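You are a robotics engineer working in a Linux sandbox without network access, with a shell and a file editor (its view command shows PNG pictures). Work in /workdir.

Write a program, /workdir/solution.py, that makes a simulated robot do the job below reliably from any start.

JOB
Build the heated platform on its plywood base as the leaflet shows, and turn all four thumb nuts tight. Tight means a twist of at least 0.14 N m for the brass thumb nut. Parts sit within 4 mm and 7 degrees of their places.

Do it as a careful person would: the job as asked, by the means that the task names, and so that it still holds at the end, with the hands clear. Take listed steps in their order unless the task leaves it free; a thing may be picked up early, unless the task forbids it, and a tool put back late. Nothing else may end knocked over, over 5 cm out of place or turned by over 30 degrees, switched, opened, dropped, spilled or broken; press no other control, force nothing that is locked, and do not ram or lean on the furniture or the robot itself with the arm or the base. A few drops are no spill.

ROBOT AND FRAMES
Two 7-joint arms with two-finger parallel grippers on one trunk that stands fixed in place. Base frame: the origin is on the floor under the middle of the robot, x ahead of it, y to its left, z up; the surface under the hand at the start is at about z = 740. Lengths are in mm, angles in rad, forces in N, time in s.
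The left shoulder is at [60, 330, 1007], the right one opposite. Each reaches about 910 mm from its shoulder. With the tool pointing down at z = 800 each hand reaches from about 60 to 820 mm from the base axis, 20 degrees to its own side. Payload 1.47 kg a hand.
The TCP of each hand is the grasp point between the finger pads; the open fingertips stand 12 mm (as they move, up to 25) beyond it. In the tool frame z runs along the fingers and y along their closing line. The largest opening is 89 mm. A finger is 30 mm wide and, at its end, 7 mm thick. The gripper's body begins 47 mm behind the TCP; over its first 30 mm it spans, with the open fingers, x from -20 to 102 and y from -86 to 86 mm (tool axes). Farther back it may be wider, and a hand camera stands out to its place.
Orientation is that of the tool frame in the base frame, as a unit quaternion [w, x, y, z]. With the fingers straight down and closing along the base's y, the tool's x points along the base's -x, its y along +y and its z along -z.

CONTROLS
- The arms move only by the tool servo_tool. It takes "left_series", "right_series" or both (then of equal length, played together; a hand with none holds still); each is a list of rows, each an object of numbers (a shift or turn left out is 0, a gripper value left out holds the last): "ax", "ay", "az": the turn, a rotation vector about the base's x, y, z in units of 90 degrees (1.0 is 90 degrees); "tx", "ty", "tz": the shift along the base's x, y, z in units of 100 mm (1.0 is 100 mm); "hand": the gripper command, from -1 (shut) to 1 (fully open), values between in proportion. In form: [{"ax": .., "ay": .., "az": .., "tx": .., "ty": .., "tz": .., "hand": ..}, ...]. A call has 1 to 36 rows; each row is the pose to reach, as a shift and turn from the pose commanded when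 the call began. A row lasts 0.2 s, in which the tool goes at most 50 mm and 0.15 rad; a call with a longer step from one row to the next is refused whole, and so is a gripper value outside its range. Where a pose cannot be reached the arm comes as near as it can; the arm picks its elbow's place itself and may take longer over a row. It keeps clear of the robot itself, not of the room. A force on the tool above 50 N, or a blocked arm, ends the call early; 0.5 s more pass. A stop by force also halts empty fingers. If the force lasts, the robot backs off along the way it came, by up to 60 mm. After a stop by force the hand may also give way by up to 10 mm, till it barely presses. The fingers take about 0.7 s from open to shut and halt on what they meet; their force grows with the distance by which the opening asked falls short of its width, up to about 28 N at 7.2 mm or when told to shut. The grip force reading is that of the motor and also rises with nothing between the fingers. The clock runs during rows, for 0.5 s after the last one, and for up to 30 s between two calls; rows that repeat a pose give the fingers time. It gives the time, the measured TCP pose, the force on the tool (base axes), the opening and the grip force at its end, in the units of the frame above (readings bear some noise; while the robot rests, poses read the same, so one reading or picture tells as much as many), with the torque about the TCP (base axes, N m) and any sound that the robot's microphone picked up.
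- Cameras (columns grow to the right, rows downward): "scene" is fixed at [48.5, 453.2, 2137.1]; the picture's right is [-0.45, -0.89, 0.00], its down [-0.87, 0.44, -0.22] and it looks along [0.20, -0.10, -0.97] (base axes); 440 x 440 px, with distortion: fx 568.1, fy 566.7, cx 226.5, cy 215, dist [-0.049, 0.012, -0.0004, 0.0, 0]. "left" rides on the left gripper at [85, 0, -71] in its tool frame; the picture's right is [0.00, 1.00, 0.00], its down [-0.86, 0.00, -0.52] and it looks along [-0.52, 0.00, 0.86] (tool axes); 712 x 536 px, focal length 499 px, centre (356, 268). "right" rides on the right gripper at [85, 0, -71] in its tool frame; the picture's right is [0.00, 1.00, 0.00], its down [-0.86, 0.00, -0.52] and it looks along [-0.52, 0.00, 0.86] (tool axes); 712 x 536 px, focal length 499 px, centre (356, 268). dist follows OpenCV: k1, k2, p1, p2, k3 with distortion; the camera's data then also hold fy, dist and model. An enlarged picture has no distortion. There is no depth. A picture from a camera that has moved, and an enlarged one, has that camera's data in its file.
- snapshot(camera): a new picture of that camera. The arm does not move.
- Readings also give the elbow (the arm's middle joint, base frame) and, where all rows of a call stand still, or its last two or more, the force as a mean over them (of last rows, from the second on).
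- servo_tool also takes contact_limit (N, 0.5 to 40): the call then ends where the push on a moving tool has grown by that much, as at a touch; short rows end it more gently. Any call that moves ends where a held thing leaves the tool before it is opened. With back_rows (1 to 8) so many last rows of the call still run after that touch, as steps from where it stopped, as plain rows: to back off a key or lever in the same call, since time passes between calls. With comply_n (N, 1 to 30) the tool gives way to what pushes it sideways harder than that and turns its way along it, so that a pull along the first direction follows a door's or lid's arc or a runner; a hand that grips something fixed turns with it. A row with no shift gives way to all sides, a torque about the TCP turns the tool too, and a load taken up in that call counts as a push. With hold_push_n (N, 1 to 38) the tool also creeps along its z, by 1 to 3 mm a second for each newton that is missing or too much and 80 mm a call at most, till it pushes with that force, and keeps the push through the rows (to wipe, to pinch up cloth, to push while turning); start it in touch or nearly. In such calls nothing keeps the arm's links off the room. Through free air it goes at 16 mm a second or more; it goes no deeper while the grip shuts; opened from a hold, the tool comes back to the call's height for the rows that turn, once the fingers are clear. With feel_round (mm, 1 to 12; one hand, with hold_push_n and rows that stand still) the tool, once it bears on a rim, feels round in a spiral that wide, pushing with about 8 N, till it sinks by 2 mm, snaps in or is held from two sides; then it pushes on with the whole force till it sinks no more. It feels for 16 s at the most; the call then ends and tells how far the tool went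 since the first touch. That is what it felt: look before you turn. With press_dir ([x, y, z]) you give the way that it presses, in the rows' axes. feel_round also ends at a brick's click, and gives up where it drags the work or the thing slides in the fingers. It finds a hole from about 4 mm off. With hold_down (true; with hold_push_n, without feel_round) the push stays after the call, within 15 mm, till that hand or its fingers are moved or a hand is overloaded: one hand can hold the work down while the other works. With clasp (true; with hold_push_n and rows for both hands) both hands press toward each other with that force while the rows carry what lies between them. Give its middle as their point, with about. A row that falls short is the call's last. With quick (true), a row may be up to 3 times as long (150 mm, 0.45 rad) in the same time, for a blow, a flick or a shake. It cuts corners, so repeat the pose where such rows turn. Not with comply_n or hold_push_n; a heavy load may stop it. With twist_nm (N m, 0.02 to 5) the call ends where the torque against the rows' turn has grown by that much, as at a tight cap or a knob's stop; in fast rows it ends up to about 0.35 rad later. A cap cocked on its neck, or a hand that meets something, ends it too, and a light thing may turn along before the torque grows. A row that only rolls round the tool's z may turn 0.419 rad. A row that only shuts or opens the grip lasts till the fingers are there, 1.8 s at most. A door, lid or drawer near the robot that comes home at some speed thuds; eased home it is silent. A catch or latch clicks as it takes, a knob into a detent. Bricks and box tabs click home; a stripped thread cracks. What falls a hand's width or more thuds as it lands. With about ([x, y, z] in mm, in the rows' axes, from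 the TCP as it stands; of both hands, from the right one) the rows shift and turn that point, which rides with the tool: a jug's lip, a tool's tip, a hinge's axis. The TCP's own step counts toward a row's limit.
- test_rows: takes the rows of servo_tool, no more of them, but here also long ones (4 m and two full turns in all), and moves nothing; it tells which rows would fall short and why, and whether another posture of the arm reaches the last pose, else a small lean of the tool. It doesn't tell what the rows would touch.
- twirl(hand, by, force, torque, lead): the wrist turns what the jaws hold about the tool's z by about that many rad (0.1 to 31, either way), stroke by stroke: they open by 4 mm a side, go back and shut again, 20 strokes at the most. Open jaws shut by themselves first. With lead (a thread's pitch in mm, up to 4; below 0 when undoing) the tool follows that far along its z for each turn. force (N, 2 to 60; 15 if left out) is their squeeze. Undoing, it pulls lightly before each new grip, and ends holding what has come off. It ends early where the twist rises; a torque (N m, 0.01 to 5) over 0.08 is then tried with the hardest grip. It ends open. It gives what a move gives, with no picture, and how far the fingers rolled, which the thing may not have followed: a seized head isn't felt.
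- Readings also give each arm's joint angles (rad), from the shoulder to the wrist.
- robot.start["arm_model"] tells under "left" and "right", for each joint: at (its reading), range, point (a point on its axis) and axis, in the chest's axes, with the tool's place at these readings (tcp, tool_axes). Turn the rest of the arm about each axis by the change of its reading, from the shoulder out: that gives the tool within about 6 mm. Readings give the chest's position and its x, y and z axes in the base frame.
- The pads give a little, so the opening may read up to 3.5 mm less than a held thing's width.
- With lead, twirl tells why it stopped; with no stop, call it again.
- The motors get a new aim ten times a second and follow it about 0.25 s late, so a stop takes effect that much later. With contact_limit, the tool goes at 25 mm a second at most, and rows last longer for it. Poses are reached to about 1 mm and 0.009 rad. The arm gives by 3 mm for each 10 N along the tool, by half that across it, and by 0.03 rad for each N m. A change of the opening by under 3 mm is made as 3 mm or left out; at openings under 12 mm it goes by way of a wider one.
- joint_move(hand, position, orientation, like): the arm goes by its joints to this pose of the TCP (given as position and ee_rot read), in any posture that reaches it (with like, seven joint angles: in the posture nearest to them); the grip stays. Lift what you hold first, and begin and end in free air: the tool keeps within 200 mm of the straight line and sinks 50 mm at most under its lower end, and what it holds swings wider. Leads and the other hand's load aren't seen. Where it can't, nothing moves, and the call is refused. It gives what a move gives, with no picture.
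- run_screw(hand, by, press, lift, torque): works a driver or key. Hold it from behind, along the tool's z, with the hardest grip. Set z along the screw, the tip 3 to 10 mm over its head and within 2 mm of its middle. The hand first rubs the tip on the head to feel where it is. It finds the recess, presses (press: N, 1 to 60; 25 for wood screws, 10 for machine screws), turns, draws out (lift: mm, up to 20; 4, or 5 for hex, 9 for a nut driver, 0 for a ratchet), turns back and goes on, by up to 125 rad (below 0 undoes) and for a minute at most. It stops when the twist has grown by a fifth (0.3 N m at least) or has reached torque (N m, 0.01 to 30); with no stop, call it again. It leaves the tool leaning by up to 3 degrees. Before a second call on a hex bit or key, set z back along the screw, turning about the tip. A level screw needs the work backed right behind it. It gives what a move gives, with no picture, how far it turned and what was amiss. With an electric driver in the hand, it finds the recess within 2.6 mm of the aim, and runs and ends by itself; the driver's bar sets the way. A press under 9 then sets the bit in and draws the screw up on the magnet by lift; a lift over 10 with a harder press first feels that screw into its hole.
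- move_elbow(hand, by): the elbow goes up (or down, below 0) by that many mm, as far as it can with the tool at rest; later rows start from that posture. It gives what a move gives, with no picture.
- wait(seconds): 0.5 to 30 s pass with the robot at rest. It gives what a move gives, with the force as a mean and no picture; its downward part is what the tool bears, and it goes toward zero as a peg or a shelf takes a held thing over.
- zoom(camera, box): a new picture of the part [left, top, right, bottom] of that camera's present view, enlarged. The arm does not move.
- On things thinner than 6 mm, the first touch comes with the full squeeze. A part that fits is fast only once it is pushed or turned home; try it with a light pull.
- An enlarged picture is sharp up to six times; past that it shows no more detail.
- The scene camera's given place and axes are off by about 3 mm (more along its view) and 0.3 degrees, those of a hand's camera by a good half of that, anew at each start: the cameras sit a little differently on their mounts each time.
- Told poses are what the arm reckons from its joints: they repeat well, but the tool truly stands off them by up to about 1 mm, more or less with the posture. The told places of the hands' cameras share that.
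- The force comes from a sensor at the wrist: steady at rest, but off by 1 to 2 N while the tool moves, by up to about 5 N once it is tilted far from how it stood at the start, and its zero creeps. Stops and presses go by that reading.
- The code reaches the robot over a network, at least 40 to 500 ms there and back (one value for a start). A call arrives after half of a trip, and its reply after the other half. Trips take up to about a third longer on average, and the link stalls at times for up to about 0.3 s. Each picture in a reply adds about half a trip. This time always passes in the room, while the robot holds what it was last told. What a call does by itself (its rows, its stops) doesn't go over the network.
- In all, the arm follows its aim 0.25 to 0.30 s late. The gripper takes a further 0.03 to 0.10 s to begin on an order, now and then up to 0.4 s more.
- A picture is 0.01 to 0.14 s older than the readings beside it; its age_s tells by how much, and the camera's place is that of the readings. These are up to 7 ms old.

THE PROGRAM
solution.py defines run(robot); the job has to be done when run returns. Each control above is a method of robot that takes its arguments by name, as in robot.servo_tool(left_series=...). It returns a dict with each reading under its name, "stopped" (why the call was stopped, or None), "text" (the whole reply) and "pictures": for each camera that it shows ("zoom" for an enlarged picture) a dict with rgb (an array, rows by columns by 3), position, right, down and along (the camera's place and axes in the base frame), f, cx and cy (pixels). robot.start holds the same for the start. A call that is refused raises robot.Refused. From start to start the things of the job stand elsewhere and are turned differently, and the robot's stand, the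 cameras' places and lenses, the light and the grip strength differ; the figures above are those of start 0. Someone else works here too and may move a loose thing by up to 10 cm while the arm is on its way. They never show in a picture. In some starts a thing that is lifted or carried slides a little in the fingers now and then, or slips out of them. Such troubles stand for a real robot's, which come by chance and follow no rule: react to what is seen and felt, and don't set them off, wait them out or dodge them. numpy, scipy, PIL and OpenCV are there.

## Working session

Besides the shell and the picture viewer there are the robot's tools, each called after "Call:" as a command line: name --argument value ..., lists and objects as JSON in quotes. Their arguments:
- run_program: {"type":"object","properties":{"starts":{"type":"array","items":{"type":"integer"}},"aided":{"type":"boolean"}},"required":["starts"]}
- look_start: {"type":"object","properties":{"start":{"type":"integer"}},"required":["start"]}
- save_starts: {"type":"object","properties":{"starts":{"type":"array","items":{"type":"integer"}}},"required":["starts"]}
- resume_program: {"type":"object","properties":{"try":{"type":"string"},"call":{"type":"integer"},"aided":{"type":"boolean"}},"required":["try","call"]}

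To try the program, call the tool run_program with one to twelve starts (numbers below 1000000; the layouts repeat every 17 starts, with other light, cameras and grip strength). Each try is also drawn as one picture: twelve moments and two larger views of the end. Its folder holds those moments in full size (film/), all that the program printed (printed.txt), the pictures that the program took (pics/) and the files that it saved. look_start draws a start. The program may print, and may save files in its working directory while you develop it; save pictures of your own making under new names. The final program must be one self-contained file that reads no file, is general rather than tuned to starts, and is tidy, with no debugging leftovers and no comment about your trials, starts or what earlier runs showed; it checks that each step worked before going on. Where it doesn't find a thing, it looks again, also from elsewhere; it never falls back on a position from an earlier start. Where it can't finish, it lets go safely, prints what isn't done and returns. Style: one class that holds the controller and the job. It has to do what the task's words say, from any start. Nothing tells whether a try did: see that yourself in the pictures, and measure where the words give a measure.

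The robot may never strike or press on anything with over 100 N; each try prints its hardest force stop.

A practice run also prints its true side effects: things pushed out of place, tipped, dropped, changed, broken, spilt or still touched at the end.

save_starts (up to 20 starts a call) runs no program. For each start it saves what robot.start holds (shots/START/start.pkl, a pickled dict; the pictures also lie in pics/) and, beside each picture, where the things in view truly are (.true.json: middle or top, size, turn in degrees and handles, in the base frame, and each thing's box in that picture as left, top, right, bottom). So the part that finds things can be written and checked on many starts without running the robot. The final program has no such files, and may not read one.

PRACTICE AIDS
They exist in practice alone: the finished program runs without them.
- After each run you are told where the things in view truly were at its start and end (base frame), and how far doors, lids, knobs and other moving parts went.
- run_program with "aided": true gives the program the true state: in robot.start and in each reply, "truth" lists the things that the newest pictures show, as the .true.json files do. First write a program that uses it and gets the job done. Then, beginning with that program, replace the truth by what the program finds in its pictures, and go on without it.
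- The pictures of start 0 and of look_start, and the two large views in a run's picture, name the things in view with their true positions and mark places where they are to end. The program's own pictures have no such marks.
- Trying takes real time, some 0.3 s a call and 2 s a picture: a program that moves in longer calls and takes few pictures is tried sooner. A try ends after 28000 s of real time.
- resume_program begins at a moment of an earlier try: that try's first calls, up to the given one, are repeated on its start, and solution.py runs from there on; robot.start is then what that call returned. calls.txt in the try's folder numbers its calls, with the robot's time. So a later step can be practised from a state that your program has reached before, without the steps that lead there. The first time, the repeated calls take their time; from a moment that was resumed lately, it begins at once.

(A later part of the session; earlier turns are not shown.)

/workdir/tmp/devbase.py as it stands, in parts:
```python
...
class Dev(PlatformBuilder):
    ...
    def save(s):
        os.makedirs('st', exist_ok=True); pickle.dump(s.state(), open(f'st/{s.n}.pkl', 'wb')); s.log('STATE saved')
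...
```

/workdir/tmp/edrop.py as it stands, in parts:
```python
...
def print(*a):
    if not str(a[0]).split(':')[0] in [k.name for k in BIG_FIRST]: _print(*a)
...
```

```bash
cd /workdir && cat src/g_world.py
```

```text
    # ------------------------------------------------------------------------------------------ what lies on the table

    def solids(self, but=None):
        """All that is known to stand on the table, as (shape, pose, margin for hiding things)."""
        fixed = [(MAT, self.mat), (BASE, self.base), (LEAFLET, self.leaflet), *self.stands]
        held = [but] + [arm.held for arm in self.arms]
        parts = [(thing.kind.shape, thing.pose) for thing in self.things if all(thing is not h for h in held)]
        return [(shape, where, -0.7) for shape, where in fixed + parts]

    def solids_near(self, point, reach, but=None):
        return [solid for solid in self.solids(but) if distance(solid[0], apply(inv(solid[1]), [point]))[0] < reach]

    def level_at(self, points):
        """The height of the flat thing that a part would lie on at these places."""
        levels = np.full(len(points), TABLE)
        for shape, where, _ in self.solids():
            if any(shape is flat for flat in (MAT, BASE, WALL.stand, HEATER.shape)):
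                centre, half = shape.boxes[0]
                inside = np.all(np.abs(apply(inv(where), points) - centre)[:, :2] < half[:2], 1)
                levels[inside] = apply(where, centre + half * Z)[2]
        return levels

    def relief(self, kind, where, but=None):
        """A function for the height of what stands round a part: at points, or the least (-1) or most (1) nearby."""
        def cell(points):
            return tuple(np.clip((points - where[:3, 3])[:, :2].T / 2.5 + count + 0.5, 0, 2 * count).astype(int))
        count = int(kind.radius / 2.5) + 25
        heights = self.level_at(where[:3, 3] + shifts_within(2.5 * count, 2.5)).reshape(2 * count + 1, -1)
        for shape, place, *_ in [(FITTINGS, self.base), (FENCES, self.base), *self.solids(but)[3:]]:
            points = apply(place, skin(shape, 2.0))
            np.maximum.at(heights, cell(points), points[:, 2])
        maps = heights, cv2.dilate(heights, None), cv2.erode(heights, None)
        return lambda points, side=0: maps[side][cell(points)]

    def overlap(self, points, but=None):
        """How deep the points reach into anything."""
        near = self.solids_near(points.mean(0), norm(points - points.mean(0), 1).max(), but)
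        return max([-distance(shape, apply(inv(where), points)).min() for shape, where, _ in near], default=-9.0)

    def loose(self, kind=None):
        return [thing for thing in self.things if thing.seat is None and (kind is None or thing.kind is kind)]

    def missing(self, kind):
        return count_of(kind) - sum(thing.kind is kind for thing in self.things)

    def note(self, kind, where, score):
        self.things.append(Record(kind=kind, pose=where, seat=None, score=score, failures=0, drifts=0, moves=0, sunk=0))

    def forget(self, thing, near=None):
        """Drops a part from the map; the search for it will begin where it was, or near a given place."""
        self.things = [other for other in self.things if other is not thing]
        self.last_seen[thing.kind.name], self.hunt_due = thing.pose[:3, 3] if near is None else near, True

    def disbelieve(self, thing):
        """Forgets a part that proved not to be there. A weak reading stays as a ghost, to be taken up less readily."""
        self.ghosts += [(thing.kind, thing.pose)] * int(thing.score < 0.88)
        self.forget(thing)

    def measure_base(self, views, others=()):
        """Finds the base anew, by its own edges and those of the parts on it; it has some play between its fences."""
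        seated = [thing for thing in self.things if thing.seat is not None]
        work = join(BASE, *(moved(thing.kind.shape, thing.seat[:3, 3]) for thing in seated))
        level = pose((*self.base[:2, 3], MAT_TOP + 9), Z * np.arctan2(self.base[1, 0], self.base[0, 0]))
        found = search(views[0], work, turns_within(level, 0.04, 0.02), shifts_within(8, 1), 1, others)
        guess = found[0][1] if found else level
        base, share = fit(views, work, guess, (3, 3, 1, 0.004, 0.004, 0.02), 2, others, mean=level)
        if share < 0.3:
            raise RuntimeError("the base is not where it was")
        for thing in seated:
            thing.pose = base @ inv(self.base) @ thing.pose
        self.base = base

    # ------------------------------------------------------------------------------------------------- finding parts

    def survey(self):
        """Calibrates both hand cameras, and maps the mat, the leaflet, the base and the parts."""
        self.find_layout()
        views = []
        for arm, stations in zip(self.arms[::-1], (STATIONS[:1], STATIONS[1:])):
            own = [self.look(arm) for y in stations if self.look_down([arm], (10, y, 330), (PI / 2, -PI / 2))]
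            if not own:
                self.grip(arm, FULL_OPENING)
                own = [self.look(arm)]
            arm.camera, arm.gains = true_camera(own), true_gains(own, self.mat)
            views += [seen_from(view, view.tool @ arm.camera, arm.gains) for view in own]
        self.map_out(views)

    def find_layout(self):
        """Finds the mat and the leaflet in the scene camera's picture, if need be with the arms out of its way."""
        view = view_of(self.robot.start["pictures"]["scene"])
        self.mat, share = find_mat(view)
        if share < 0.25:
            for arm in self.arms:
                self.move(arm, arm.rest)
            view = view_of(self.call("snapshot", camera="scene")["pictures"]["scene"])
            self.mat, share = find_mat(view)
        if share < 0.1:
            raise RuntimeError("the mat is not in sight")
        self.leaflet = find_leaflet(view, self.mat)

    def locate_base(self, views):
        """Finds the plywood base in the views or, failing that, in new ones from other sides."""
        for heading in (0, PI / 2, PI, -PI / 2):
            fits = [fit(views, BASE, find_base(view, self.mat), (5, 5, *LEVEL, 0.05), 6) for view in views
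                    if shows(view, self.mat[None, :3, 3])[0]]
            self.base, share = max(fits, key=lambda f: f[1], default=(None, 0))
            if share > 0.4:
                return
            arm = self.look_down(self.arms, (0, 0, 330), [heading], True)
            views = [self.look(arm)] if arm else []
        raise RuntimeError("the plywood base is not in sight")

    def map_out(self, views):
        """Refines the mat and the leaflet, and finds the base and the parts: first those that lie as is usual."""
        self.mat, _ = fit(views, MAT, self.mat, (10, 10, *LEVEL, 0.03), 16)
        self.leaflet, _ = fit(views, LEAFLET, self.leaflet, (8, 8, *LEVEL, 0.03), 12)
        self.locate_base(views)
        for view in views:
            view.screens.append((box((-95, 122), (-76, 90), (0, 0.1)), self.base, 0))
        self.find_parts(views, 0.68, [kind for kind in BIG_FIRST if kind.stand], 1)
        for least, ways in ((0.76, 1), (0.8, 9), (0.7, 9)):
            self.find_parts(views, least, [kind for kind in BIG_FIRST if not kind.stand], ways)

    def explained(self):
        """The solids that account for what a picture shows in their place. A lost wall may stand on an empty stand."""
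        fixed = [(FITTINGS, self.base), (FENCES, self.base), (CUT_FACES, self.base), (LEAFLET_ROOM, self.leaflet)]
        return fixed + [solid for solid in self.solids()[3:] if solid[0] is not WALL.stand or not self.missing(WALL)]

    def patches(self, view):
        """Masks of what is unexplained in a view, the biggest first."""
        solids = self.explained()
        found = strange_patches(view, solids, self.base, self.mat)
        for heater in (thing.pose for thing in self.things if thing.kind is HEATER):
            above = [solid for solid in solids[4:] if solid[1][2, 3] > heater[2, 3] + 2]
            found += patches_on_heater(view, heater, above)
        return sorted(found, key=np.sum, reverse=True)

    def find_parts(self, views, least, kinds=BIG_FIRST, ways=9, thorough=False):
        """Looks in the views for the parts whose place isn't known, the big ones first."""
        for kind in kinds:
            while self.missing(kind) and self.find_some(kind, views, least, ways_to_rest(kind)[:ways], thorough):
                pass

    def readings_in(self, view, kind, ways, thorough):
        patches, found = self.patches(view), []
        if thorough and kind.big:
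            patches = merged(view, patches, 0.3 * kind.radius)
            view = muted(view, self.explained(), [(MAT, self.mat), (BOARD, self.base), *self.stands])
        for patch in patches:
            place = on_plane(view, np.argwhere(patch).mean(0)[::-1], MAT_TOP)
            others = self.solids_near(place, kind.radius * (1 + thorough) + 50)
            found += readings_of(view, patch, kind, ways, self.level_at, others)
        return found

    def find_some(self, kind, views, least, ways, thorough):
        """Notes the parts of a kind that are at least so like it. If thorough, they may lean or lie across things."""
        rough = [r for view in views for r in self.readings_in(view, kind, ways, thorough)]
        fine, wanted = [], self.missing(kind)
        for r in leading(rough, 10 + 8 * wanted):
            sure = [f for f in fine if f.score > 0.88 and self.has_room(kind, f.pose)]
            if (len(sure) < wanted and all(gap(f.pose, r.pose)[0] > 14 for f in sure)
                    and any(likeness(r, kind, r.pose @ turn, 1) for turn in [np.eye(4), *kind.doubles])):
                found = settle([r.view], kind, r.shape, r.pose, r.reach, r.others)
                if not right_colour(r.view, kind, found[0], r.others):
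                    found = best_double(r.view, kind, found, r.others)
                r.pose, r.score = found[0], likeness(r, kind, *found)
                fine.append(r)
        if thorough and not any(f.score > 0.85 and self.has_room(kind, f.pose) for f in fine):
            for f in leading(fine, 3):
                where, share = settle_leaning(f.view, kind, f.pose, f.others, self.relief(kind, f.pose))
                fine.append(Record(pose=where, shape=kind.shape, score=likeness(f, kind, where, share)))
        for f in sorted(fine, key=lambda f: -f.score):
            ghosts = sum(k is kind and coincide(kind, where, f.pose) for k, where in self.ghosts)
            if f.score > least + 0.15 * ghosts and self.missing(kind) and self.has_room(kind, f.pose):
                self.note(kind, f.pose, f.score)
                if f.shape is not kind.shape and sum(shape is kind.stand for shape, _ in self.stands) < count_of(kind):
                    self.stands.append((kind.stand, f.pose))
        return self.missing(kind) < wanted

    def known(self, kind, where):
        return any(coincide(kind, thing.pose, where) for thing in self.things if thing.kind is kind)

    def has_room(self, kind, where):
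        home = any(shape is kind.stand and gap(place, where)[0] < 5 for shape, place in self.stands)
        return not self.known(kind, where) and (home or self.overlap(apply(where, kind.points[::2])) < 2.5)

    def check_things(self, view):
        """Forgets the loose parts that the view shows to be no longer where they were."""
        for thing in self.loose():
            kind, others = thing.kind, self.solids_near(thing.pose[:3, 3], thing.kind.radius + 50, thing)
            if share_shown(view, kind.shape, thing.pose, others) > 0.8:
                where, share = settle([view], kind, kind.shape, thing.pose, 3, others)
                if share < 0.5 or not right_colour(view, kind, where, others):
                    self.forget(thing)

    def check_seat(self, view, kind, seat):
        """A lost part may have ended up in its seat."""
        goal = self.base @ seat
        others = self.solids_near(goal[:3, 3], kind.radius + 60)
        if self.missing(kind) and share_shown(view, kind.shape, goal, others) > 0.35:
            where, share = fit([view], kind.shape, goal, SEATED, 3, others)
            if share > 0.82 and right_colour(view, kind, where, others) and not self.known(kind, where):
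                self.note(kind, where, share)

    def search_view(self, arm, least, kind, seat):
        """Takes a view and, for small parts, an enlarged one of each unexplained patch. Gives the patches' places."""
        view, places = self.look(arm), []
        self.check_things(view)
        self.check_seat(view, kind, seat)
        self.find_parts([view], 0.8)
        self.find_parts([view], least, [k for k in BIG_FIRST if k.big], thorough=True)
        small = [k for k in BIG_FIRST if not k.big]
        for patch in self.patches(view)[:4]:
            spot = on_plane(view, cv2.convexHull(cv2.findNonZero(patch))[:, 0], MAT_TOP)
            places.append((spot.min(0) + spot.max(0)) / 2)
            if any(map(self.missing, small)):
                close = self.look(arm, np.vstack([spot + by for by in shifts_within(25, 50)]))
                self.find_parts([close], least, small, thorough=True)
        return places

    def hunt(self, kind, seat):
        """Looks for the missing parts: where they were last, along the mat, and over each patch that is unexplained.

        While none of this kind is known, it goes on from other sides and asks for less likeness.
        """
        def lost():
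            return [k.name for k in BIG_FIRST if self.missing(k)]
        def search_from(place, centred):
            arm = self.look_down(self.arms, place, headings, centred)
            return self.search_view(arm, near if centred else far, kind, seat) if arm else []
        first = [apply(inv(self.mat), self.last_seen[name]) for name in lost() if name in self.last_seen]
        tour = [(np.clip(x, -170, 170), y, 300) for x, y, _ in first]
        tour += [(10, y, 330) for y in sorted(STATIONS, key=lambda y: abs(y - first[0][1]) if first else 0)]
        enough = len(tour)
        tour += [(x, y, 330) for x in (130, -110) for y in (*STATIONS, -400, 470)]
        for far, near, headings in ((0.68, 0.64, (PI / 2, -PI / 2)), (0.6, 0.5, (0, PI, PI / 4, -PI / 4))):
            visited = []
            for k, place in enumerate(tour):
                if not lost() or self.loose(kind) and k >= enough:
                    break
                for spot in search_from(place, k < len(first))[:2]:
                    if lost() and all(norm(spot - other) > 40 for other in visited):
                        visited.append(spot)
                        search_from(apply(inv(self.mat), spot) + 270 * Z, True)
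            enough = 0
        self.hunt_due = False
```

```bash
cd /workdir && cat src/h_handle.py && cat src/i_hands.py
```

```text
    # ------------------------------------------------------------------------------------------------------ planning

    def crowd(self, kind, where, margin, but):
        """What a hand on a part in this pose has to keep clear of."""
        centre, reach = apply(where, kind.middle), kind.radius + 45
        floor = centre + np.vstack([shifts_within(reach, 3), shifts_within(300, 15)])
        floor[:, 2] = self.level_at(floor)
        points = np.vstack([apply(self.mat, MAT.points), apply(self.base, BOARD.points),
                            *(apply(place, skin(shape, 2.0)) for shape, place, *_ in
                              [(FITTINGS, self.base), (FENCES, self.base), *self.solids(but)[3:]])])
        points = np.vstack([points[norm((points - centre)[:, :2], 1) < reach + 15], points[::9]])
        leaflet = apply(self.leaflet, skin(LEAFLET, 7.0))
        margins = np.repeat([1.2, margin, margin + 6], [len(floor), len(points), len(leaflet)])
        points = np.vstack([floor, points, leaflet])
        near = norm(points - centre, 1) < 380
        return Record(points=points[near], margins=margins[near])

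    def free_spots(self, thing, arms, span):
        """Clear places on the mat that the arms reach well, for a part that stretches by span to either side."""
        def room_at(points):
            rim = (MAT_HALF + 15 - np.abs(apply(inv(self.mat), points)[:, :2])).min(1)
            gaps = [distance(shape, apply(inv(where), points + 4 * Z)) for shape, where, _ in self.solids()[1:]]
            return np.min([rim, *gaps], 0)
        spots = apply(self.mat, lattice(*(spaced(-h, h, 15) for h in MAT_HALF - 25), [0]))
        count = int(np.ceil(norm(span) / 20))
        room = np.min([room_at(spots + span * k / max(count, 1)) for k in range(-count, count + 1)], 0)
        room -= max(thing.kind.radius - norm(span), 12)
        costs = norm(spots - thing.pose[:3, 3], 1) / 500 + np.maximum(45 - room, 0) / 15
        for reach in (norm((spots - arm.chain.points[0])[:, :2], 1) for arm in arms):
            costs += np.maximum(np.abs(reach - 470) - 130, 0) / 25
        costs += np.where(room < 8, np.inf, min(thing.moves, 4) * self.dice.random(len(spots)))
        for _ in range(3):
            if np.isfinite(costs.min()):
                spot = spots[costs.argmin()]
                yield Record(at=spot, cost=costs.min(), crowd=self.crowd(thing.kind, pose(spot), 5.0, thing))
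                costs[norm(spots - spot, 1) < 70] = np.inf

    def ways_to_set_down(self, thing, arm):
        """Places and poses, no farther from upright than now, that this arm and the ones to follow reach.

        The more often a part has been moved, the more chance has a say, so that it does not go to and fro.
        """
        kind, goals, spots = thing.kind, [], {}
        nearer = min(self.arms, key=lambda a: norm(a.chain.points[0] - self.base[:3, 3]))
        arms = self.arms if kind.slat else [arm, nearer]
        for rest in kind.rests[kind is WALL:] + kind.leaning:
            turns, on_axis = np.arccos(rest[2, 2]) / (PI / 2) * (kind.axis is not Y), stands_on_axis(kind, rest)
            half = np.ptp(apply(rest, kind.points), axis=0)[:2] / 2
            span = AXES[half.argmax()] * np.ptp(half) * kind.big
            for k in range(0 if turns > quarter_turns(kind, thing.pose) + 0.1 else 1 if on_axis else 8):
                heading, key = spin(Z, k * PI / 4), k % 4 * span.any()
                if key not in spots:
                    spots[key] = list(self.free_spots(thing, arms, apply(heading, span)))
                for spot in spots[key]:
                    poses = equals(kind, pose(spot.at) @ heading @ on_floor(kind, rest))
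                    cost = spot.cost + 12 * turns + min(thing.moves, 4) * self.dice.random()
                    goals += [Record(pose=where, crowd=spot.crowd, cost=cost)
                              for where in poses[::12 if kind.axis is Z and not on_axis else 1]]
        return goals

    def plan_handover(self, kind, picks, goals, play):
        """A grasp that lifts a slat from its side and holds it out, half upright, for the other hand's grasp."""
        found = []
        for (giver, taker), heading in itertools.product(itertools.permutations(self.arms), (0, 0.5, -0.5)):
            where = pose(HANDOVER, Z * heading) @ spin(X, -np.sign(taker.chain.points[0][1]) * PI / 4)
            alone = Record(pose=where, crowd=Record(points=np.zeros((0, 3)), margins=np.zeros(0)), cost=0)
            take = best_grasp(kind, [alone], goals, 0.6, (16, play[1]), [taker], self.effort)
            if take and take.cost < 7:
                hand = skin(join(fingers(take.openings[0]), knuckles(take.openings[0]), WRIST), 4.0)
                crowd = Record(points=apply(where @ take.tool, hand), margins=np.full(len(hand), 10.0))
                offers = [Record(pose=p, crowd=crowd, cost=take.cost) for p in equals(kind, where)]
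                give = best_grasp(kind, picks, offers, STEEPEST, play, [giver], self.effort)
                if give:
                    give.then = take
                    found.append(give)
        return min(found, key=lambda g: g.cost, default=None)

    def plan(self, thing, seat):
        """A grasp that takes a part to its seat or, with seat None, to a better place and way to lie."""
        kind, upright = thing.kind, quarter_turns(thing.kind, thing.pose) == 0
        if seat is not None and not upright and not kind.slat:
            return None
        for margins, play in (((3.0, 1.5), (10, 6)), ((1.2, 0.4), (6, 4))):
            crowd = self.crowd(kind, thing.pose, margins[0], thing)
            picks = [Record(pose=where, crowd=crowd, cost=0) for where in spun(kind, thing.pose)]
            if seat is None:
                grasps = [best_grasp(kind, picks, self.ways_to_set_down(thing, arm), STEEPEST, play, [arm], self.effort)
                          for arm in self.arms]
                grasp = min(filter(None, grasps), key=lambda g: g.cost, default=None)
            else:
                crowd = self.crowd(kind, self.base @ seat, margins[1], thing)
                goals = [Record(pose=where, crowd=crowd, cost=0) for where in equals(kind, self.base @ seat)]
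                grasp = (best_grasp(kind, picks, goals, 0.6, play, self.arms, self.effort) if upright
                         else self.plan_handover(kind, picks, goals, play))
            if grasp:
                return grasp
        return None

    def plan_push(self, thing):
        """An arm, and the two ends of a level stroke by which its shut fingers push a part into free room."""
        points, crowd = apply(thing.pose, thing.kind.points), self.crowd(thing.kind, thing.pose, 1.5, thing)
        tall, options = KDTree(crowd.points[crowd.points[:, 2] > points[:, 2].min() + 3, :2]), []
        for k in range(24):
            frame = pose(apply(thing.pose, thing.kind.middle), Z * k * PI / 12) @ DOWN
            ahead = apply(inv(frame), points)
            ahead = ahead[np.abs(ahead[:, 1]) < 7]
            stroke = ahead[:, 0].min() - 20 + spaced(0, PUSH + 4, 3)
            depth = hand_room(apply(inv(frame), crowd.points), crowd.margins, 0, 0, stroke).min()
            bite = depth + tip_at(0) - ahead[ahead[:, 0] < stroke[0] + 28, 2].min()
            room = np.minimum(tall.query((points + frame[:3, 0] * PUSH * np.array([[[0.5]], [[1]]]))[..., :2])[0], 20)
            ends = [frame @ pose((x, 0, depth - max(bite - 10, 0))) for x in stroke[[0, -1]]]
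            for arm in self.arms if bite > 2 else ():
                postures = [working_posture(arm.chain, end) for end in ends]
                if all(p is not None for p in postures):
                    options.append((self.effort(arm, *postures) - room.mean() - room.min(1).mean() / 2, arm, *ends))
        if not options:
            self.forget(thing)
            raise RuntimeError("it is out of reach")
        return min(options, key=lambda option: option[0])[1:]

    def lies_under(self, thing, by, grow):
        """Whether the part, shifted so, would have another part over it."""
        points = apply(shifted(thing.pose, by), thing.kind.points[::2])
        return any(hides(other.kind.shape, apply(inv(other.pose), points[0] + 9999 * Z), apply(inv(other.pose), points),
                         grow).any() for other in self.loose() if other is not thing)

    def way_out(self, thing, tool, width):
        """The shortest level shift that brings a part, with the hand on it, out from under the other parts."""
        if not self.lies_under(thing, 0, -2):
            return None
        body, hand = apply(thing.pose, thing.kind.points), apply(tool, skin(fingers(width), 4.0))
        body = body[np.abs(body[:, 2] - body[:, 2].mean()) < 0.3 * np.ptp(body[:, 2])]
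        ways = [unit(apply(spin(Z, k * PI / 18), thing.pose[:3, 0]) * [1, 1, 0]) for k in range(36)]
        for length in range(4, 140, 4):
            ways = [way for way in ways if self.overlap(np.vstack([body, hand]) + way * length, thing) < -0.5]
            for way in ways:
                if not self.lies_under(thing, way * length, 4):
                    return way * length
        return None

    # ------------------------------------------------------------------------------------------------------ handling

    def approach(self, arm, thing, tool, opening):
        """Stands back from a tool pose at a part and looks at it closely. Gives whether it lies much as was thought."""
        before = thing.pose
        self.travel(arm, tool @ pose(-STANDOFF * Z), opening)
        self.inspect(arm, thing)
        shift, turn = gap(before, thing.pose)
        thing.drifts = 0 if shift < 4 and turn < 0.2 else thing.drifts + 1
        if thing.drifts > 2:
            self.disbelieve(thing)
            raise RuntimeError("it cannot be made out")
        return not thing.drifts

    def push(self, thing):
        """Pushes a part to where it can be grasped."""
        arm, start, end = self.plan_push(thing)
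        if self.approach(arm, thing, start, 0):
            self.forget(thing, thing.pose[:3, 3] + (end - start)[:3, 3])
            arm.failed.append(posture(arm.chain, start))
            self.reach_in(arm, start)
            self.move(arm, end, step=5, contact_limit=8)
            self.back_off(arm)

    def pick(self, thing, grasp):
        """Takes a part. Gives False, with the hand still empty, if a close look calls for another grasp."""
        arm, before = grasp.arm, thing.pose
        if not self.approach(arm, thing, grasp.pose @ grasp.tool, grasp.openings[0]):
            return False
        tool, empty = thing.pose @ inv(before) @ grasp.pose @ grasp.tool, self.reading(arm, "force")[2]
        slide = self.way_out(thing, tool, grasp.width)
        self.take(thing, grasp, tool)
        if slide is not None:
            self.move(arm, shifted(arm.aim, slide + 0.3 * Z), step=5, contact_limit=10)
        arm.origin = arm.aim
        stopped = self.move(arm, shifted(arm.aim, 8 * Z), step=5, contact_limit=15)
        if stopped or self.reading(arm, "force")[2] < empty - 3:
            self.move(arm, arm.origin, step=2.4, contact_limit=10)
            self.release(arm, grasp.openings[0])
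            raise RuntimeError("it is caught on something")
        return True

    def take(self, thing, grasp, tool):
        """Goes in to the tool's pose and shuts the fingers on the part."""
        arm = grasp.arm
        self.reach_in(arm, tool)
        miss = (inv(self.tool(arm)) @ tool)[:3, 3]
        self.grip(arm, 0)
        if not max(2, grasp.width - 4.5) < self.opening(arm) < grasp.width + 1.5:
            if self.opening(arm) < 2 and all(other.held is not thing for other in self.arms):
                self.disbelieve(thing)
            self.grip(arm, grasp.openings[0])
            self.back_off(arm)
            raise RuntimeError("the fingers did not close on it")
        arm.held = thing
        arm.hold = arm.first_hold = pose(miss * [1, 0, 1]) @ inv(grasp.tool)

    def hand_over(self, giver, grasp):
        """Has the other hand take the part that one hand holds out."""
        arm, thing = grasp.arm, giver.held
        where = aligned(thing.kind, grasp.pose, self.measure(giver, False))
        if gap(where, grasp.pose)[1] > 0.35:
            raise RuntimeError("it has turned too far in the fingers")
        self.travel(arm, where @ grasp.tool @ pose(-3 * STANDOFF * Z), grasp.openings[0])
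        if self.move(arm, where @ grasp.tool @ pose(-STANDOFF * Z), step=20):
            raise RuntimeError("the hands cannot come together")
        others = [(shape(round(self.opening(giver))), self.tool(giver), 1) for shape in (fingers, knuckles)]
        where, _ = fit([self.look(arm)], thing.kind.shape, where, (1.5, 1.5, 1, 0.01, 0.005, 0.01), 3, others, where)
        self.take(thing, grasp, where @ grasp.tool)
        giver.held, arm.origin = None, pose(giver.origin[:3, 3] + 12 * Z, upright(arm.aim))
        self.grip(giver, self.opening(giver) + 16)
        self.move(giver, giver.aim @ pose(-3 * STANDOFF * Z), step=25)

    def reach_in(self, arm, tool):
        if self.move(arm, tool @ pose(-0.8 * STANDOFF * Z), tool, step=5, contact_limit=7):
            self.back_off(arm)
            raise RuntimeError("the fingers met something on the way in")

    def back_off(self, arm):
        self.move(arm, arm.aim @ pose(-STANDOFF * Z), step=14)

    def close_look(self, arm, kind, where):
        corners = kind.middle + (extent_of(kind.shape) - kind.middle) * (1 + 8 / kind.radius)
        return self.look(arm, apply(where, corners))

    def examine(self, view, thing, others):
        """The likeliest pose of a part that is about where it was, lying in any way, and its share of the edges."""
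        def ranked(fits):
            return sorted(fits, key=lambda f: -f[1])

        def possible(fits):
            return [f for f in fits if self.overlap(apply(f[0], kind.points[::2]), thing) < 2.5]
        kind = thing.kind
        found = ranked([fit([view], kind.shape, thing.pose, LYING, 2, others),
                        settle([view], kind, kind.shape, thing.pose, 4, others)])[0]
        fits = [found]
        if found[1] < 0.85 or quarter_turns(kind, found[0]):
            patch = cover(view, [(kind.shape, found[0])])
            readings = readings_of(view, patch, kind, ways_to_rest(kind, False), self.level_at, others)
            rivals = possible(settle([view], kind, kind.shape, r.pose, r.reach, others) for r in readings)
            fits = ranked(fits + [(where, share - 0.04) for where, share in rivals])
            found = best_double(view, kind, fits[0], others)
        if found[1] < 0.75:
            fits = possible(settle_leaning(view, kind, p, others, self.relief(kind, p, thing)) for p, _ in fits[:3])
            found = ranked([found, *fits])[0]
        return found

    def inspect(self, arm, thing):
        """Measures a part that is not held from close by. Forgets it if it isn't there."""
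        kind, others = thing.kind, self.solids_near(thing.pose[:3, 3], thing.kind.radius + 60, thing)
        view = self.close_look(arm, kind, thing.pose)
        where, share = self.examine(view, thing, others)
        near = norm(apply(where, kind.middle) - apply(thing.pose, kind.middle)) < 8
        if share < (0.47 if near and right_colour(view, kind, where, others) else 0.7):
            self.disbelieve(thing)
            raise RuntimeError("it is not where it was")
        thing.pose = where

    def measure_hold(self, arm, views):
        """Finds how the held part sits in the fingers; it may have slid or turned between them.

        A wall that is held by its faces shows only its edge, so its depth and tilt are left as they are.
        """
        def shown(where):
            return share_shown(views[-1], kind.shape, where, ()) ** 0.3
        kind, tool = arm.held.kind, views[0].tool
        free = 0.03 if kind is WALL and abs(arm.hold[1, 1]) > 0.9 else 1
        pivot = apply(inv(arm.hold), 16 * Z)
        guesses = turns_within(tool @ arm.hold, 0.4 * free, max(1 / kind.radius, 0.025), pivot, tool[:3, 1])
        shifts = lattice(spaced(-12, 12, 0.75), [0], spaced(-12 * free, 12 * free, 0.75)) @ tool[:3, :3].T
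        found = search(views[-1], kind.shape, guesses, shifts, 0.75, ())
        guesses = [tool @ arm.hold] + [where for _, where in sorted(found, key=lambda f: -f[0] * shown(f[1]))[:3]]
        spread = (3, 0.3, 3 * free, 0.006, 0.1 * free, 0.006)
        fits = [fit(views, kind.shape, guess, spread, axes=tool) for guess in guesses]
        where, share = max((fits[0][0], fits[0][1] + 0.04), *fits[1:], key=lambda f: f[1] * shown(f[0]))
        if share < 0.4:
            raise RuntimeError("it does not sit in the fingers as it should")
        first = tool @ arm.first_hold
        near, near_share = fit(views, kind.shape, where, (0.5, 0.3, 0.5, 0.006, 0.02, 0.006), axes=tool, mean=first)
        if gap(near, first)[0] < 1.4 and gap(near, first)[1] < 0.04 and near_share > 0.75 * share:
            arm.hold = inv(tool) @ near
        else:
            arm.hold = arm.first_hold = inv(tool) @ where

    def measure(self, arm, with_base):
        """Measures the held part and, in the same pictures, the base. Gives the part's pose."""
        kind = arm.held.kind
        views = [self.look(arm)] if with_base or kind.big else []
        if not kind.big:
            views.append(self.close_look(arm, kind, self.tool(arm) @ arm.hold))
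        self.check_load(arm, arm.aim)
        self.measure_hold(arm, views)
        where = views[0].tool @ arm.hold
        if with_base:
            self.measure_base(views[:1], [(kind.shape, where, 0.7)])
        return where

    def line_up(self, arm, goal, entry, on_base):
        """Brings the held part just above a goal, given on the base or the table. Gives the tool's pose at the goal."""
        for _ in range(3):
            where = self.measure(arm, on_base)
            tool = aligned(arm.held.kind, where, self.base @ goal if on_base else goal) @ inv(arm.hold)
            hover = shifted(tool, Z * (entry + 5))
            shift, turn = gap(arm.aim, hover)
            if turn > 0.5:
                raise RuntimeError("it has turned too far in the fingers")
            if self.move(arm, shifted(hover, Z * max(0, (arm.aim - hover)[2, 3])), hover, step=5, contact_limit=8):
                raise RuntimeError("it met something on the way down")
            self.trim_aim(arm)
            if shift < 20 and turn < 0.08:
                break
        return tool

    def lower(self, arm, tool, force):
        """Goes gently down to just past a pose, or to a touch. Gives how far above that pose the tool stands."""
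        self.move(arm, shifted(tool, -1.5 * Z), step=2.4, contact_limit=force)
        return (self.tool(arm) - tool)[2, 3]

    def release(self, arm, opening):
        thing, arm.held = arm.held, None
        thing.pose = self.tool(arm) @ arm.hold
        self.grip(arm, opening)
        self.back_off(arm)

    def set_down(self, grasp):
        arm = grasp.arm
        self.lower(arm, self.line_up(arm, grasp.goal, 0, False), 3)
        thing = arm.held
        thing.moves += 1
        self.release(arm, grasp.openings[1])
        self.inspect(arm, thing)

    def fits(self, kind, where, seat):
        """Whether all of a part lies close to where it belongs."""
        goal = aligned(kind, where, self.base @ seat)
        miss = apply(where, kind.points) - apply(goal, kind.points)
        return max(norm(miss[:, :2], 1).max(), np.abs(miss[:, 2]).max()) < 3.3 and gap(where, goal)[1] < 0.11

    def review(self, arm, thing, seat):
        """Measures a part that should be in or near a seat."""
        kind, goal = thing.kind, aligned(thing.kind, thing.pose, self.base @ seat)
        others = self.solids_near(goal[:3, 3], kind.radius + 60, thing)
        where, share = fit([self.close_look(arm, kind, goal)], kind.shape, goal, SEATED, 3, others)
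        if share > 0.65:
            thing.pose = where
        else:
            self.inspect(arm, thing)

    def sound(self, arm, seat):
        """Feels how far down a held wall reaches, by a touch on the board beside its slots."""
        hold = arm.hold
        tool = self.line_up(arm, shifted(seat, (0, 7.5 * np.sign(seat[1, 3]), WALL.entry)), 12, True)
        sunk = self.lower(arm, tool, 3)
        arm.hold = arm.first_hold = inv(tool) @ shifted(tool @ hold, -sunk * Z)
        self.move(arm, shifted(arm.aim, 6 * Z), step=5)

    def insert(self, arm, seat):
        """Lowers the held part into its seat. Where it stops short, lifts it, measures anew and aims a little aside."""
        kind = arm.held.kind
        for aside in (0, 0, X, -X, Y, -Y):
            if kind is WALL:
                self.sound(arm, seat)
            tool = self.line_up(arm, shifted(seat, 0.8 * aside), kind.entry, True)
            if self.lower(arm, tool, 4) < min(3.3, kind.entry / 2) and self.fits(kind, self.measure(arm, True), seat):
                return
            self.move(arm, shifted(arm.aim, Z * (kind.entry + 7 - (arm.aim - tool)[2, 3])), step=5, contact_limit=12)
            self.trim_aim(arm)
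        raise RuntimeError("it does not go in")

    def straddle(self, arm, nut, roll=0.0):
        """Centres the open fingers on a nut that is on its stud, rolling the hand by an angle."""
        tool = pose(nut.pose[:3, 3] + NUT_DEPTH * Z, upright(arm.aim)) @ spin(Z, roll)
        self.move(arm, tool, step=5, width=32, contact_limit=7)

    def twirl(self, arm, nut, by):
        """Turns a nut by an angle or to a stop. Gives whether the twist rose."""
        self.straddle(arm, nut)
        reply = self.call("twirl", hand=arm.side, by=float(by), torque=TWIST, lead=float(np.sign(by) * PITCH))
        self.take_aim(arm)
        sunk = np.clip(nut.sunk + np.sign(by) * abs(reply["fingers rolled"]) * PITCH / (2 * PI), 0, THREAD)
        nut.pose, nut.sunk = shifted(nut.pose, (nut.sunk - sunk) * Z), sunk
        return "rose to the torque" in (reply["stopped"] or "")

    def wring(self, arm, nut):
        """Rolls the hardest grip round a nut that is down, so that it turns as far as the pads can take it.

        Gives the most twist that the nut bore while the hand stood still.
        """
        rolled = self.reading(arm, "joint angles")[6] * (arm.chain.axes[6] @ arm.chain.tool[:3, 2])
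        self.straddle(arm, nut, min(0.8 - rolled, 0))
        idle, twists = self.reading(arm, "wrist_torque")[2], []
        self.grip(arm, 0)
        for _ in range(12):
            self.move(arm, arm.aim @ spin(Z, 0.14))
            twists.append(self.reading(arm, "wrist_torque")[2] - idle)
        return max(twists)

    def tighten(self, nut):
        """Turns a nut that stands on its stud down till it is tight.

        A twist that rises before the nut is down is tried again, and a nut that jams high up is undone.
        """
        arm = min(self.arms, key=lambda a: gap(a.aim, nut.pose)[0])
        self.travel(arm, pose(nut.pose[:3, 3] + (NUT_DEPTH + STANDOFF) * Z, upright(arm.aim)), 32)
        self.measure_base([self.look(arm)])
        self.review(arm, nut, inv(self.base) @ nut.pose)
        if norm((nut.pose - self.base @ nut.seat)[:2, 3]) > 5:
            nut.seat = None
            raise RuntimeError("it has come off its stud")
        self.reach_in(arm, pose(nut.pose[:3, 3] + NUT_DEPTH * Z, upright(arm.aim)))
        for _ in range(4):
            if self.twirl(arm, nut, 13.5) and (nut.sunk > THREAD - 0.4 or self.twirl(arm, nut, 13.5)):
                break
        jammed = nut.sunk < THREAD - 2
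        if jammed:
            self.twirl(arm, nut, -nut.sunk / PITCH * 2 * PI - 2)
        twist = 0 if jammed else self.wring(arm, nut)
        self.grip(arm, 32)
        self.back_off(arm)
        if twist < TIGHT:
            raise RuntimeError("it jammed on the thread" if jammed else "it did not get tight")
        print(f"{NUT.name}: tight, it bears {twist:.2f} N m")

    def let_go(self, arm):
        """Puts whatever the hand still holds back where it came from, by touch."""
        thing = arm.held
        self.move(arm, self.raised(arm, arm.aim), step=5, contact_limit=25)
        self.travel(arm, shifted(arm.origin, 30 * Z))
        self.lower(arm, shifted(arm.origin, -15 * Z), 3)
        self.release(arm, min(self.opening(arm) + 8, FULL_OPENING))
        self.forget(thing)

    # ------------------------------------------------------------------------------------------------------ the steps

    def choose(self, kind, seat):
        """A loose part, a grasp for it if there is one, and whether that leads straight to the seat.

        A part that lies on the base comes first.
        """
        things = sorted(self.loose(kind), key=lambda t: (t.failures, gap(t.pose, self.base @ seat)[0]))
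        astray = [t for t in things if distance(BOARD, apply(inv(self.base), [t.pose[:3, 3]]) * (1 - Z)) < 1]
        for group in (astray, things):
            for goal, thing in itertools.product((seat, None), group):
                grasp = self.plan(thing, goal) if thing.failures < 4 else None
                if grasp:
                    return thing, grasp, goal is not None
        return things[0], None, False

    def fetch(self, kind, seat):
        """Takes one part into the seat, or one move nearer to it."""
        thing, first, direct = self.choose(kind, seat)
        if first is None:
            return self.push(thing)
        grasp = first.then or first
        arm = grasp.arm
        try:
            if not self.pick(thing, first):
                return
            if first.then:
                self.travel(first.arm, first.goal @ first.tool)
                self.hand_over(first.arm, grasp)
            self.travel(arm, self.raised(arm, grasp.goal @ grasp.tool))
            if not direct:
                return self.set_down(grasp)
            self.insert(arm, seat)
            self.release(arm, grasp.openings[1])
            self.review(arm, thing, seat)
            if not self.fits(kind, thing.pose, seat):
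                raise RuntimeError("it did not stay in its seat")
        except self.troubles:
            thing.failures += 1
            first.arm.failed.append(first.joints)
            raise

    def advance(self, kind, seat):
        """One attempt at a seat; a nut goes as far as the start of its thread. Gives False if no part is found."""
        def arrivals():
            return [thing for thing in self.loose(kind) if self.fits(kind, thing.pose, goal)]
        goal = shifted(seat, THREAD * (kind is NUT) * Z)
        if self.hunt_due or not self.loose(kind):
            self.hunt(kind, goal)
        if not self.loose(kind):
            return False
        if not arrivals():
            self.fetch(kind, goal)
        for thing in arrivals()[:1]:
            thing.seat = seat
        return True

    def install(self, kind, seat):
        """Works at one seat till it is filled. Gives whether that came about."""
        for _ in range(ATTEMPTS):
            try:
                for arm in self.arms:
                    if arm.held:
                        self.let_go(arm)
                part = next((thing for thing in self.things if thing.seat is seat), None)
                if part:
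                    if kind is NUT:
                        self.tighten(part)
                    return True
                if not self.advance(kind, seat):
                    print(f"{kind.name}: it is nowhere to be seen")
                    break
            except self.troubles as trouble:
                print(f"{kind.name}: {trouble}")
        return False

    def withdraw(self):
        """Sets down anything that is still held, and takes both hands out of the way."""
        for arm in self.arms:
            try:
                if arm.held:
                    self.let_go(arm)
                if self.leaflet is not None:
                    self.park(arm)
            except self.troubles as trouble:
                print(f"withdrawing: {trouble}")

    def build(self):
        steps = [(kind, pose(seat)) for kind, seats in STEPS for seat in seats]
        try:
            self.survey()
            while steps and self.install(*steps[0]):
                steps.pop(0)
        except self.troubles as trouble:
            print(f"survey: {trouble}")
        self.withdraw()
        print("Not fitted: " + ", ".join(kind.name for kind, _ in steps) if steps else "The platform is built.")
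```

```bash
cd /workdir && cat runs/033_start90817/calls.txt | cut -c1-160 | sed -n 30,130p; cat tmp/t50.py; cat tmp/t45.py
```

```text
30 77.6 s servo_tool
31 80.3 s servo_tool
32 80.4 s snapshot
33 80.5 s zoom
34 82.3 s servo_tool
35 87.3 s servo_tool
36 87.4 s snapshot
37 87.6 s zoom
38 89.0 s servo_tool
39 90.3 s servo_tool
40 90.4 s zoom
41 95.3 s servo_tool
42 95.4 s zoom
43 98.0 s servo_tool
44 99.8 s servo_tool
45 100.8 s servo_tool
46 103.5 s servo_tool
47 103.6 s snapshot
48 103.8 s zoom
49 105.5 s servo_tool
50 110.5 s servo_tool
51 110.6 s snapshot
52 110.8 s zoom
53 112.4 s servo_tool
54 113.7 s servo_tool
55 113.8 s zoom
56 117.9 s servo_tool
57 118.0 s zoom
58 124.2 s servo_tool
59 124.3 s snapshot
60 128.2 s servo_tool
61 128.3 s zoom
62 150.2 s servo_tool
63 150.3 s zoom
64 169.0 s servo_tool
65 169.1 s zoom
66 174.1 s servo_tool
67 174.2 s snapshot
68 178.9 s servo_tool
69 179.0 s zoom
70 183.4 s servo_tool
71 183.5 s snapshot
72 187.3 s servo_tool
73 187.4 s zoom
74 191.8 s servo_tool
75 191.9 s snapshot
76 195.9 s servo_tool
77 196.0 s zoom
78 200.5 s servo_tool
79 200.6 s snapshot
80 205.7 s servo_tool
81 205.8 s zoom
82 211.5 s servo_tool
83 211.6 s snapshot
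84 220.9 s servo_tool
85 221.0 s zoom
86 229.1 s servo_tool
87 229.2 s snapshot
88 239.6 s servo_tool
89 241.2 s servo_tool
90 241.3 s zoom
91 250.7 s servo_tool
92 252.1 s servo_tool
93 252.2 s snapshot
94 259.3 s servo_tool
95 259.4 s zoom
96 265.9 s servo_tool
97 266.0 s snapshot
98 274.9 s servo_tool
99 275.0 s zoom
100 284.8 s servo_tool
101 284.9 s zoom
102 319.4 s servo_tool
103 319.5 s zoom
104 328.5 s servo_tool
105 328.6 s snapshot
106 332.9 s servo_tool
107 333.1 s zoom
108 349.8 s servo_tool
109 351.8 s servo_tool
110 351.9 s zoom
111 359.8 s servo_tool
112 361.0 s servo_tool
113 361.1 s snapshot
114 365.9 s servo_tool
115 366.0 s zoom
116 370.8 s servo_tool
117 370.9 s snapshot
118 377.7 s servo_tool
119 377.8 s zoom
120 383.6 s servo_tool
121 383.7 s zoom
122 417.5 s servo_tool
123 417.7 s zoom
124 424.1 s servo_tool
"""nut heights and true end offsets from a clean run's last pictures"""
import sys, json, glob, os, re
sys.path.insert(0,'/workdir')
from solution import *
from PIL import Image
def load(p):
    d=json.load(open(p[:-4]+'.json')); d['rgb']=np.array(Image.open(p).convert('RGB')); return view_of(d)
for run,bx,by in zip(sys.argv[1::3],sys.argv[2::3],sys.argv[3::3]):
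    pics=sorted(glob.glob(f'/workdir/runs/{run}/pics/*_left.png')+glob.glob(f'/workdir/runs/{run}/pics/*_right.png'))[-6:]
    work=join(BASE,*(moved(k.shape,np.array(s,float)) for k,ss in STEPS[:6] for s in ss))
    res={k:[] for k in range(4)}
    for p in pics:
        v=load(p); tool=v.camera@inv(CAMERA); v.screens=[(fingers(16),tool,2),(knuckles(16),tool,2)]
        base=pose((float(bx),float(by),759),-Z*PI/2)
        oth=[(GEARED.shape,tool@pose((0,0,14))@spin(Z,PI/2),3),(GEARED.shape,tool@pose((0,0,14))@spin(Z,-PI/2),3)]
        f=search(v,work,turns_within(base,0.03,0.01),shifts_within(5,1,(-2,0,2)),1,oth)
        if not f: continue
        b,share=fit([v],work,f[0][1],(3,3,3,0.01,0.01,0.02),2,oth)
        if share<0.45: continue
        for k,s in enumerate(STUDS):
            g=b@pose((*s,41.6))
            if share_shown(v,NUT.shape,g,oth)<0.6: continue
            c=[fit([v],NUT.shape,shifted(g,dz*Z),(0.2,0.2,2,0.003,0.003,0.003),1.5,oth) for dz in (0,2,4)]
            w,sh=max(c,key=lambda c:c[1])
            if sh>0.5: res[k].append(round(float((inv(b)@w)[2,3]-41.6),1))
    print(run,'nut height over the tight position, mm:',res)
from lib import *
import re
NAMES={k.name:k for k in BIG_FIRST}
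def replay(run,n,kind):
    v=rv(run,n); b=restore(v.state); b.close_look=lambda *a:v
    c=[t for t in b.things if t.kind is kind]
    th=min(c,key=lambda t:norm(project(v,apply(t.pose,kind.middle))-v.size/2)+gap(t.pose,v.tool)[0]*3); before=th.pose
    try: b.inspect(b.arms[0],th)
    except RuntimeError as e: return v,b,th,before,None
    return v,b,th,before,th.pose
if __name__=='__main__':
  for run in sys.argv[1:]:
    cnt=0; t0=time.time()
    for l in open(f'/workdir/runs/{run}/log.txt'):
        m=re.match(r'\[(\d+) \d+s\]   inspect ([a-z ]+) \[(.*?)\] r\[(.*?)\]',l)
        if not m: continue
        n=int(m[1]); kind=NAMES[m[2]]; old=pose(np.fromstring(m[3],sep=' '),np.radians(np.fromstring(m[4],sep=' ')))
        v,b,th,before,new=replay(run,n,kind); cnt+=1
        if new is None: print(run,n,kind.name,'gone', 'old same' if gap(old,before)[0]<0.02 else 'OLD FOUND'); continue
        d=gap(aligned(kind,old,new),old)
        if d[0]>0.7 or d[1]>0.04: print(run,n,kind.name,'old',fp(old),'new',fp(new),np.round(d,2))
    print(run,cnt,'%.0fs'%(time.time()-t0))
```

```bash
cd /workdir && cat > tmp/t60.py <<'EOF'
import sys,glob,json
from PIL import Image,ImageDraw
run=sys.argv[1]; lo,hi=int(sys.argv[2]),int(sys.argv[3])
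ps=[p for p in sorted(glob.glob(f'runs/{run}/pics/*.png')) if lo<=int(p.split('/')[-1][:3])<=hi]
W,H=356,268; cols=4; rows=(len(ps)+cols-1)//cols
im=Image.new('RGB',(W*cols,H*rows))
for k,p in enumerate(ps):
    a=Image.open(p).convert('RGB'); a.thumbnail((W,H)); ImageDraw.Draw(a).text((3,3),p.split('/')[-1],fill=(255,255,0)); im.paste(a,(k%cols*W,k//cols*H))
im.save(sys.argv[4]); print(len(ps))
EOF
ls runs/033_start90817/pics | head -60 | tr '\n' ' '; python3 tmp/t60.py 033_start90817 0 105 tmp/m1.png;  python3 tmp/t60.py 033_start90817 106 200 tmp/m2.png
```

```text
000_left.json 000_left.png 000_right.json 000_right.png 000_scene.json 000_scene.png 004_right.json 004_right.png 008_left.json 008_left.png 011_left.json 011_left.png 013_left.json 013_left.png 016_zoom.json 016_zoom.png 022_left.json 022_left.png 023_zoom.json 023_zoom.png 027_left.json 027_left.png 028_zoom.json 028_zoom.png 031_zoom.json 031_zoom.png 034_zoom.json 034_zoom.png 040_left.json 040_left.png 041_zoom.json 041_zoom.png 045_left.json 045_left.png 046_zoom.json 046_zoom.png 049_zoom.json 049_zoom.png 052_zoom.json 052_zoom.png 058_left.json 058_left.png 059_zoom.json 059_zoom.png 063_left.json 063_left.png 064_zoom.json 064_zoom.png 067_zoom.json 067_zoom.png 070_zoom.json 070_zoom.png 073_left.json 073_left.png 075_zoom.json 075_zoom.png 078_zoom.json 078_zoom.png 081_zoom.json 081_zoom.png 40
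17
```

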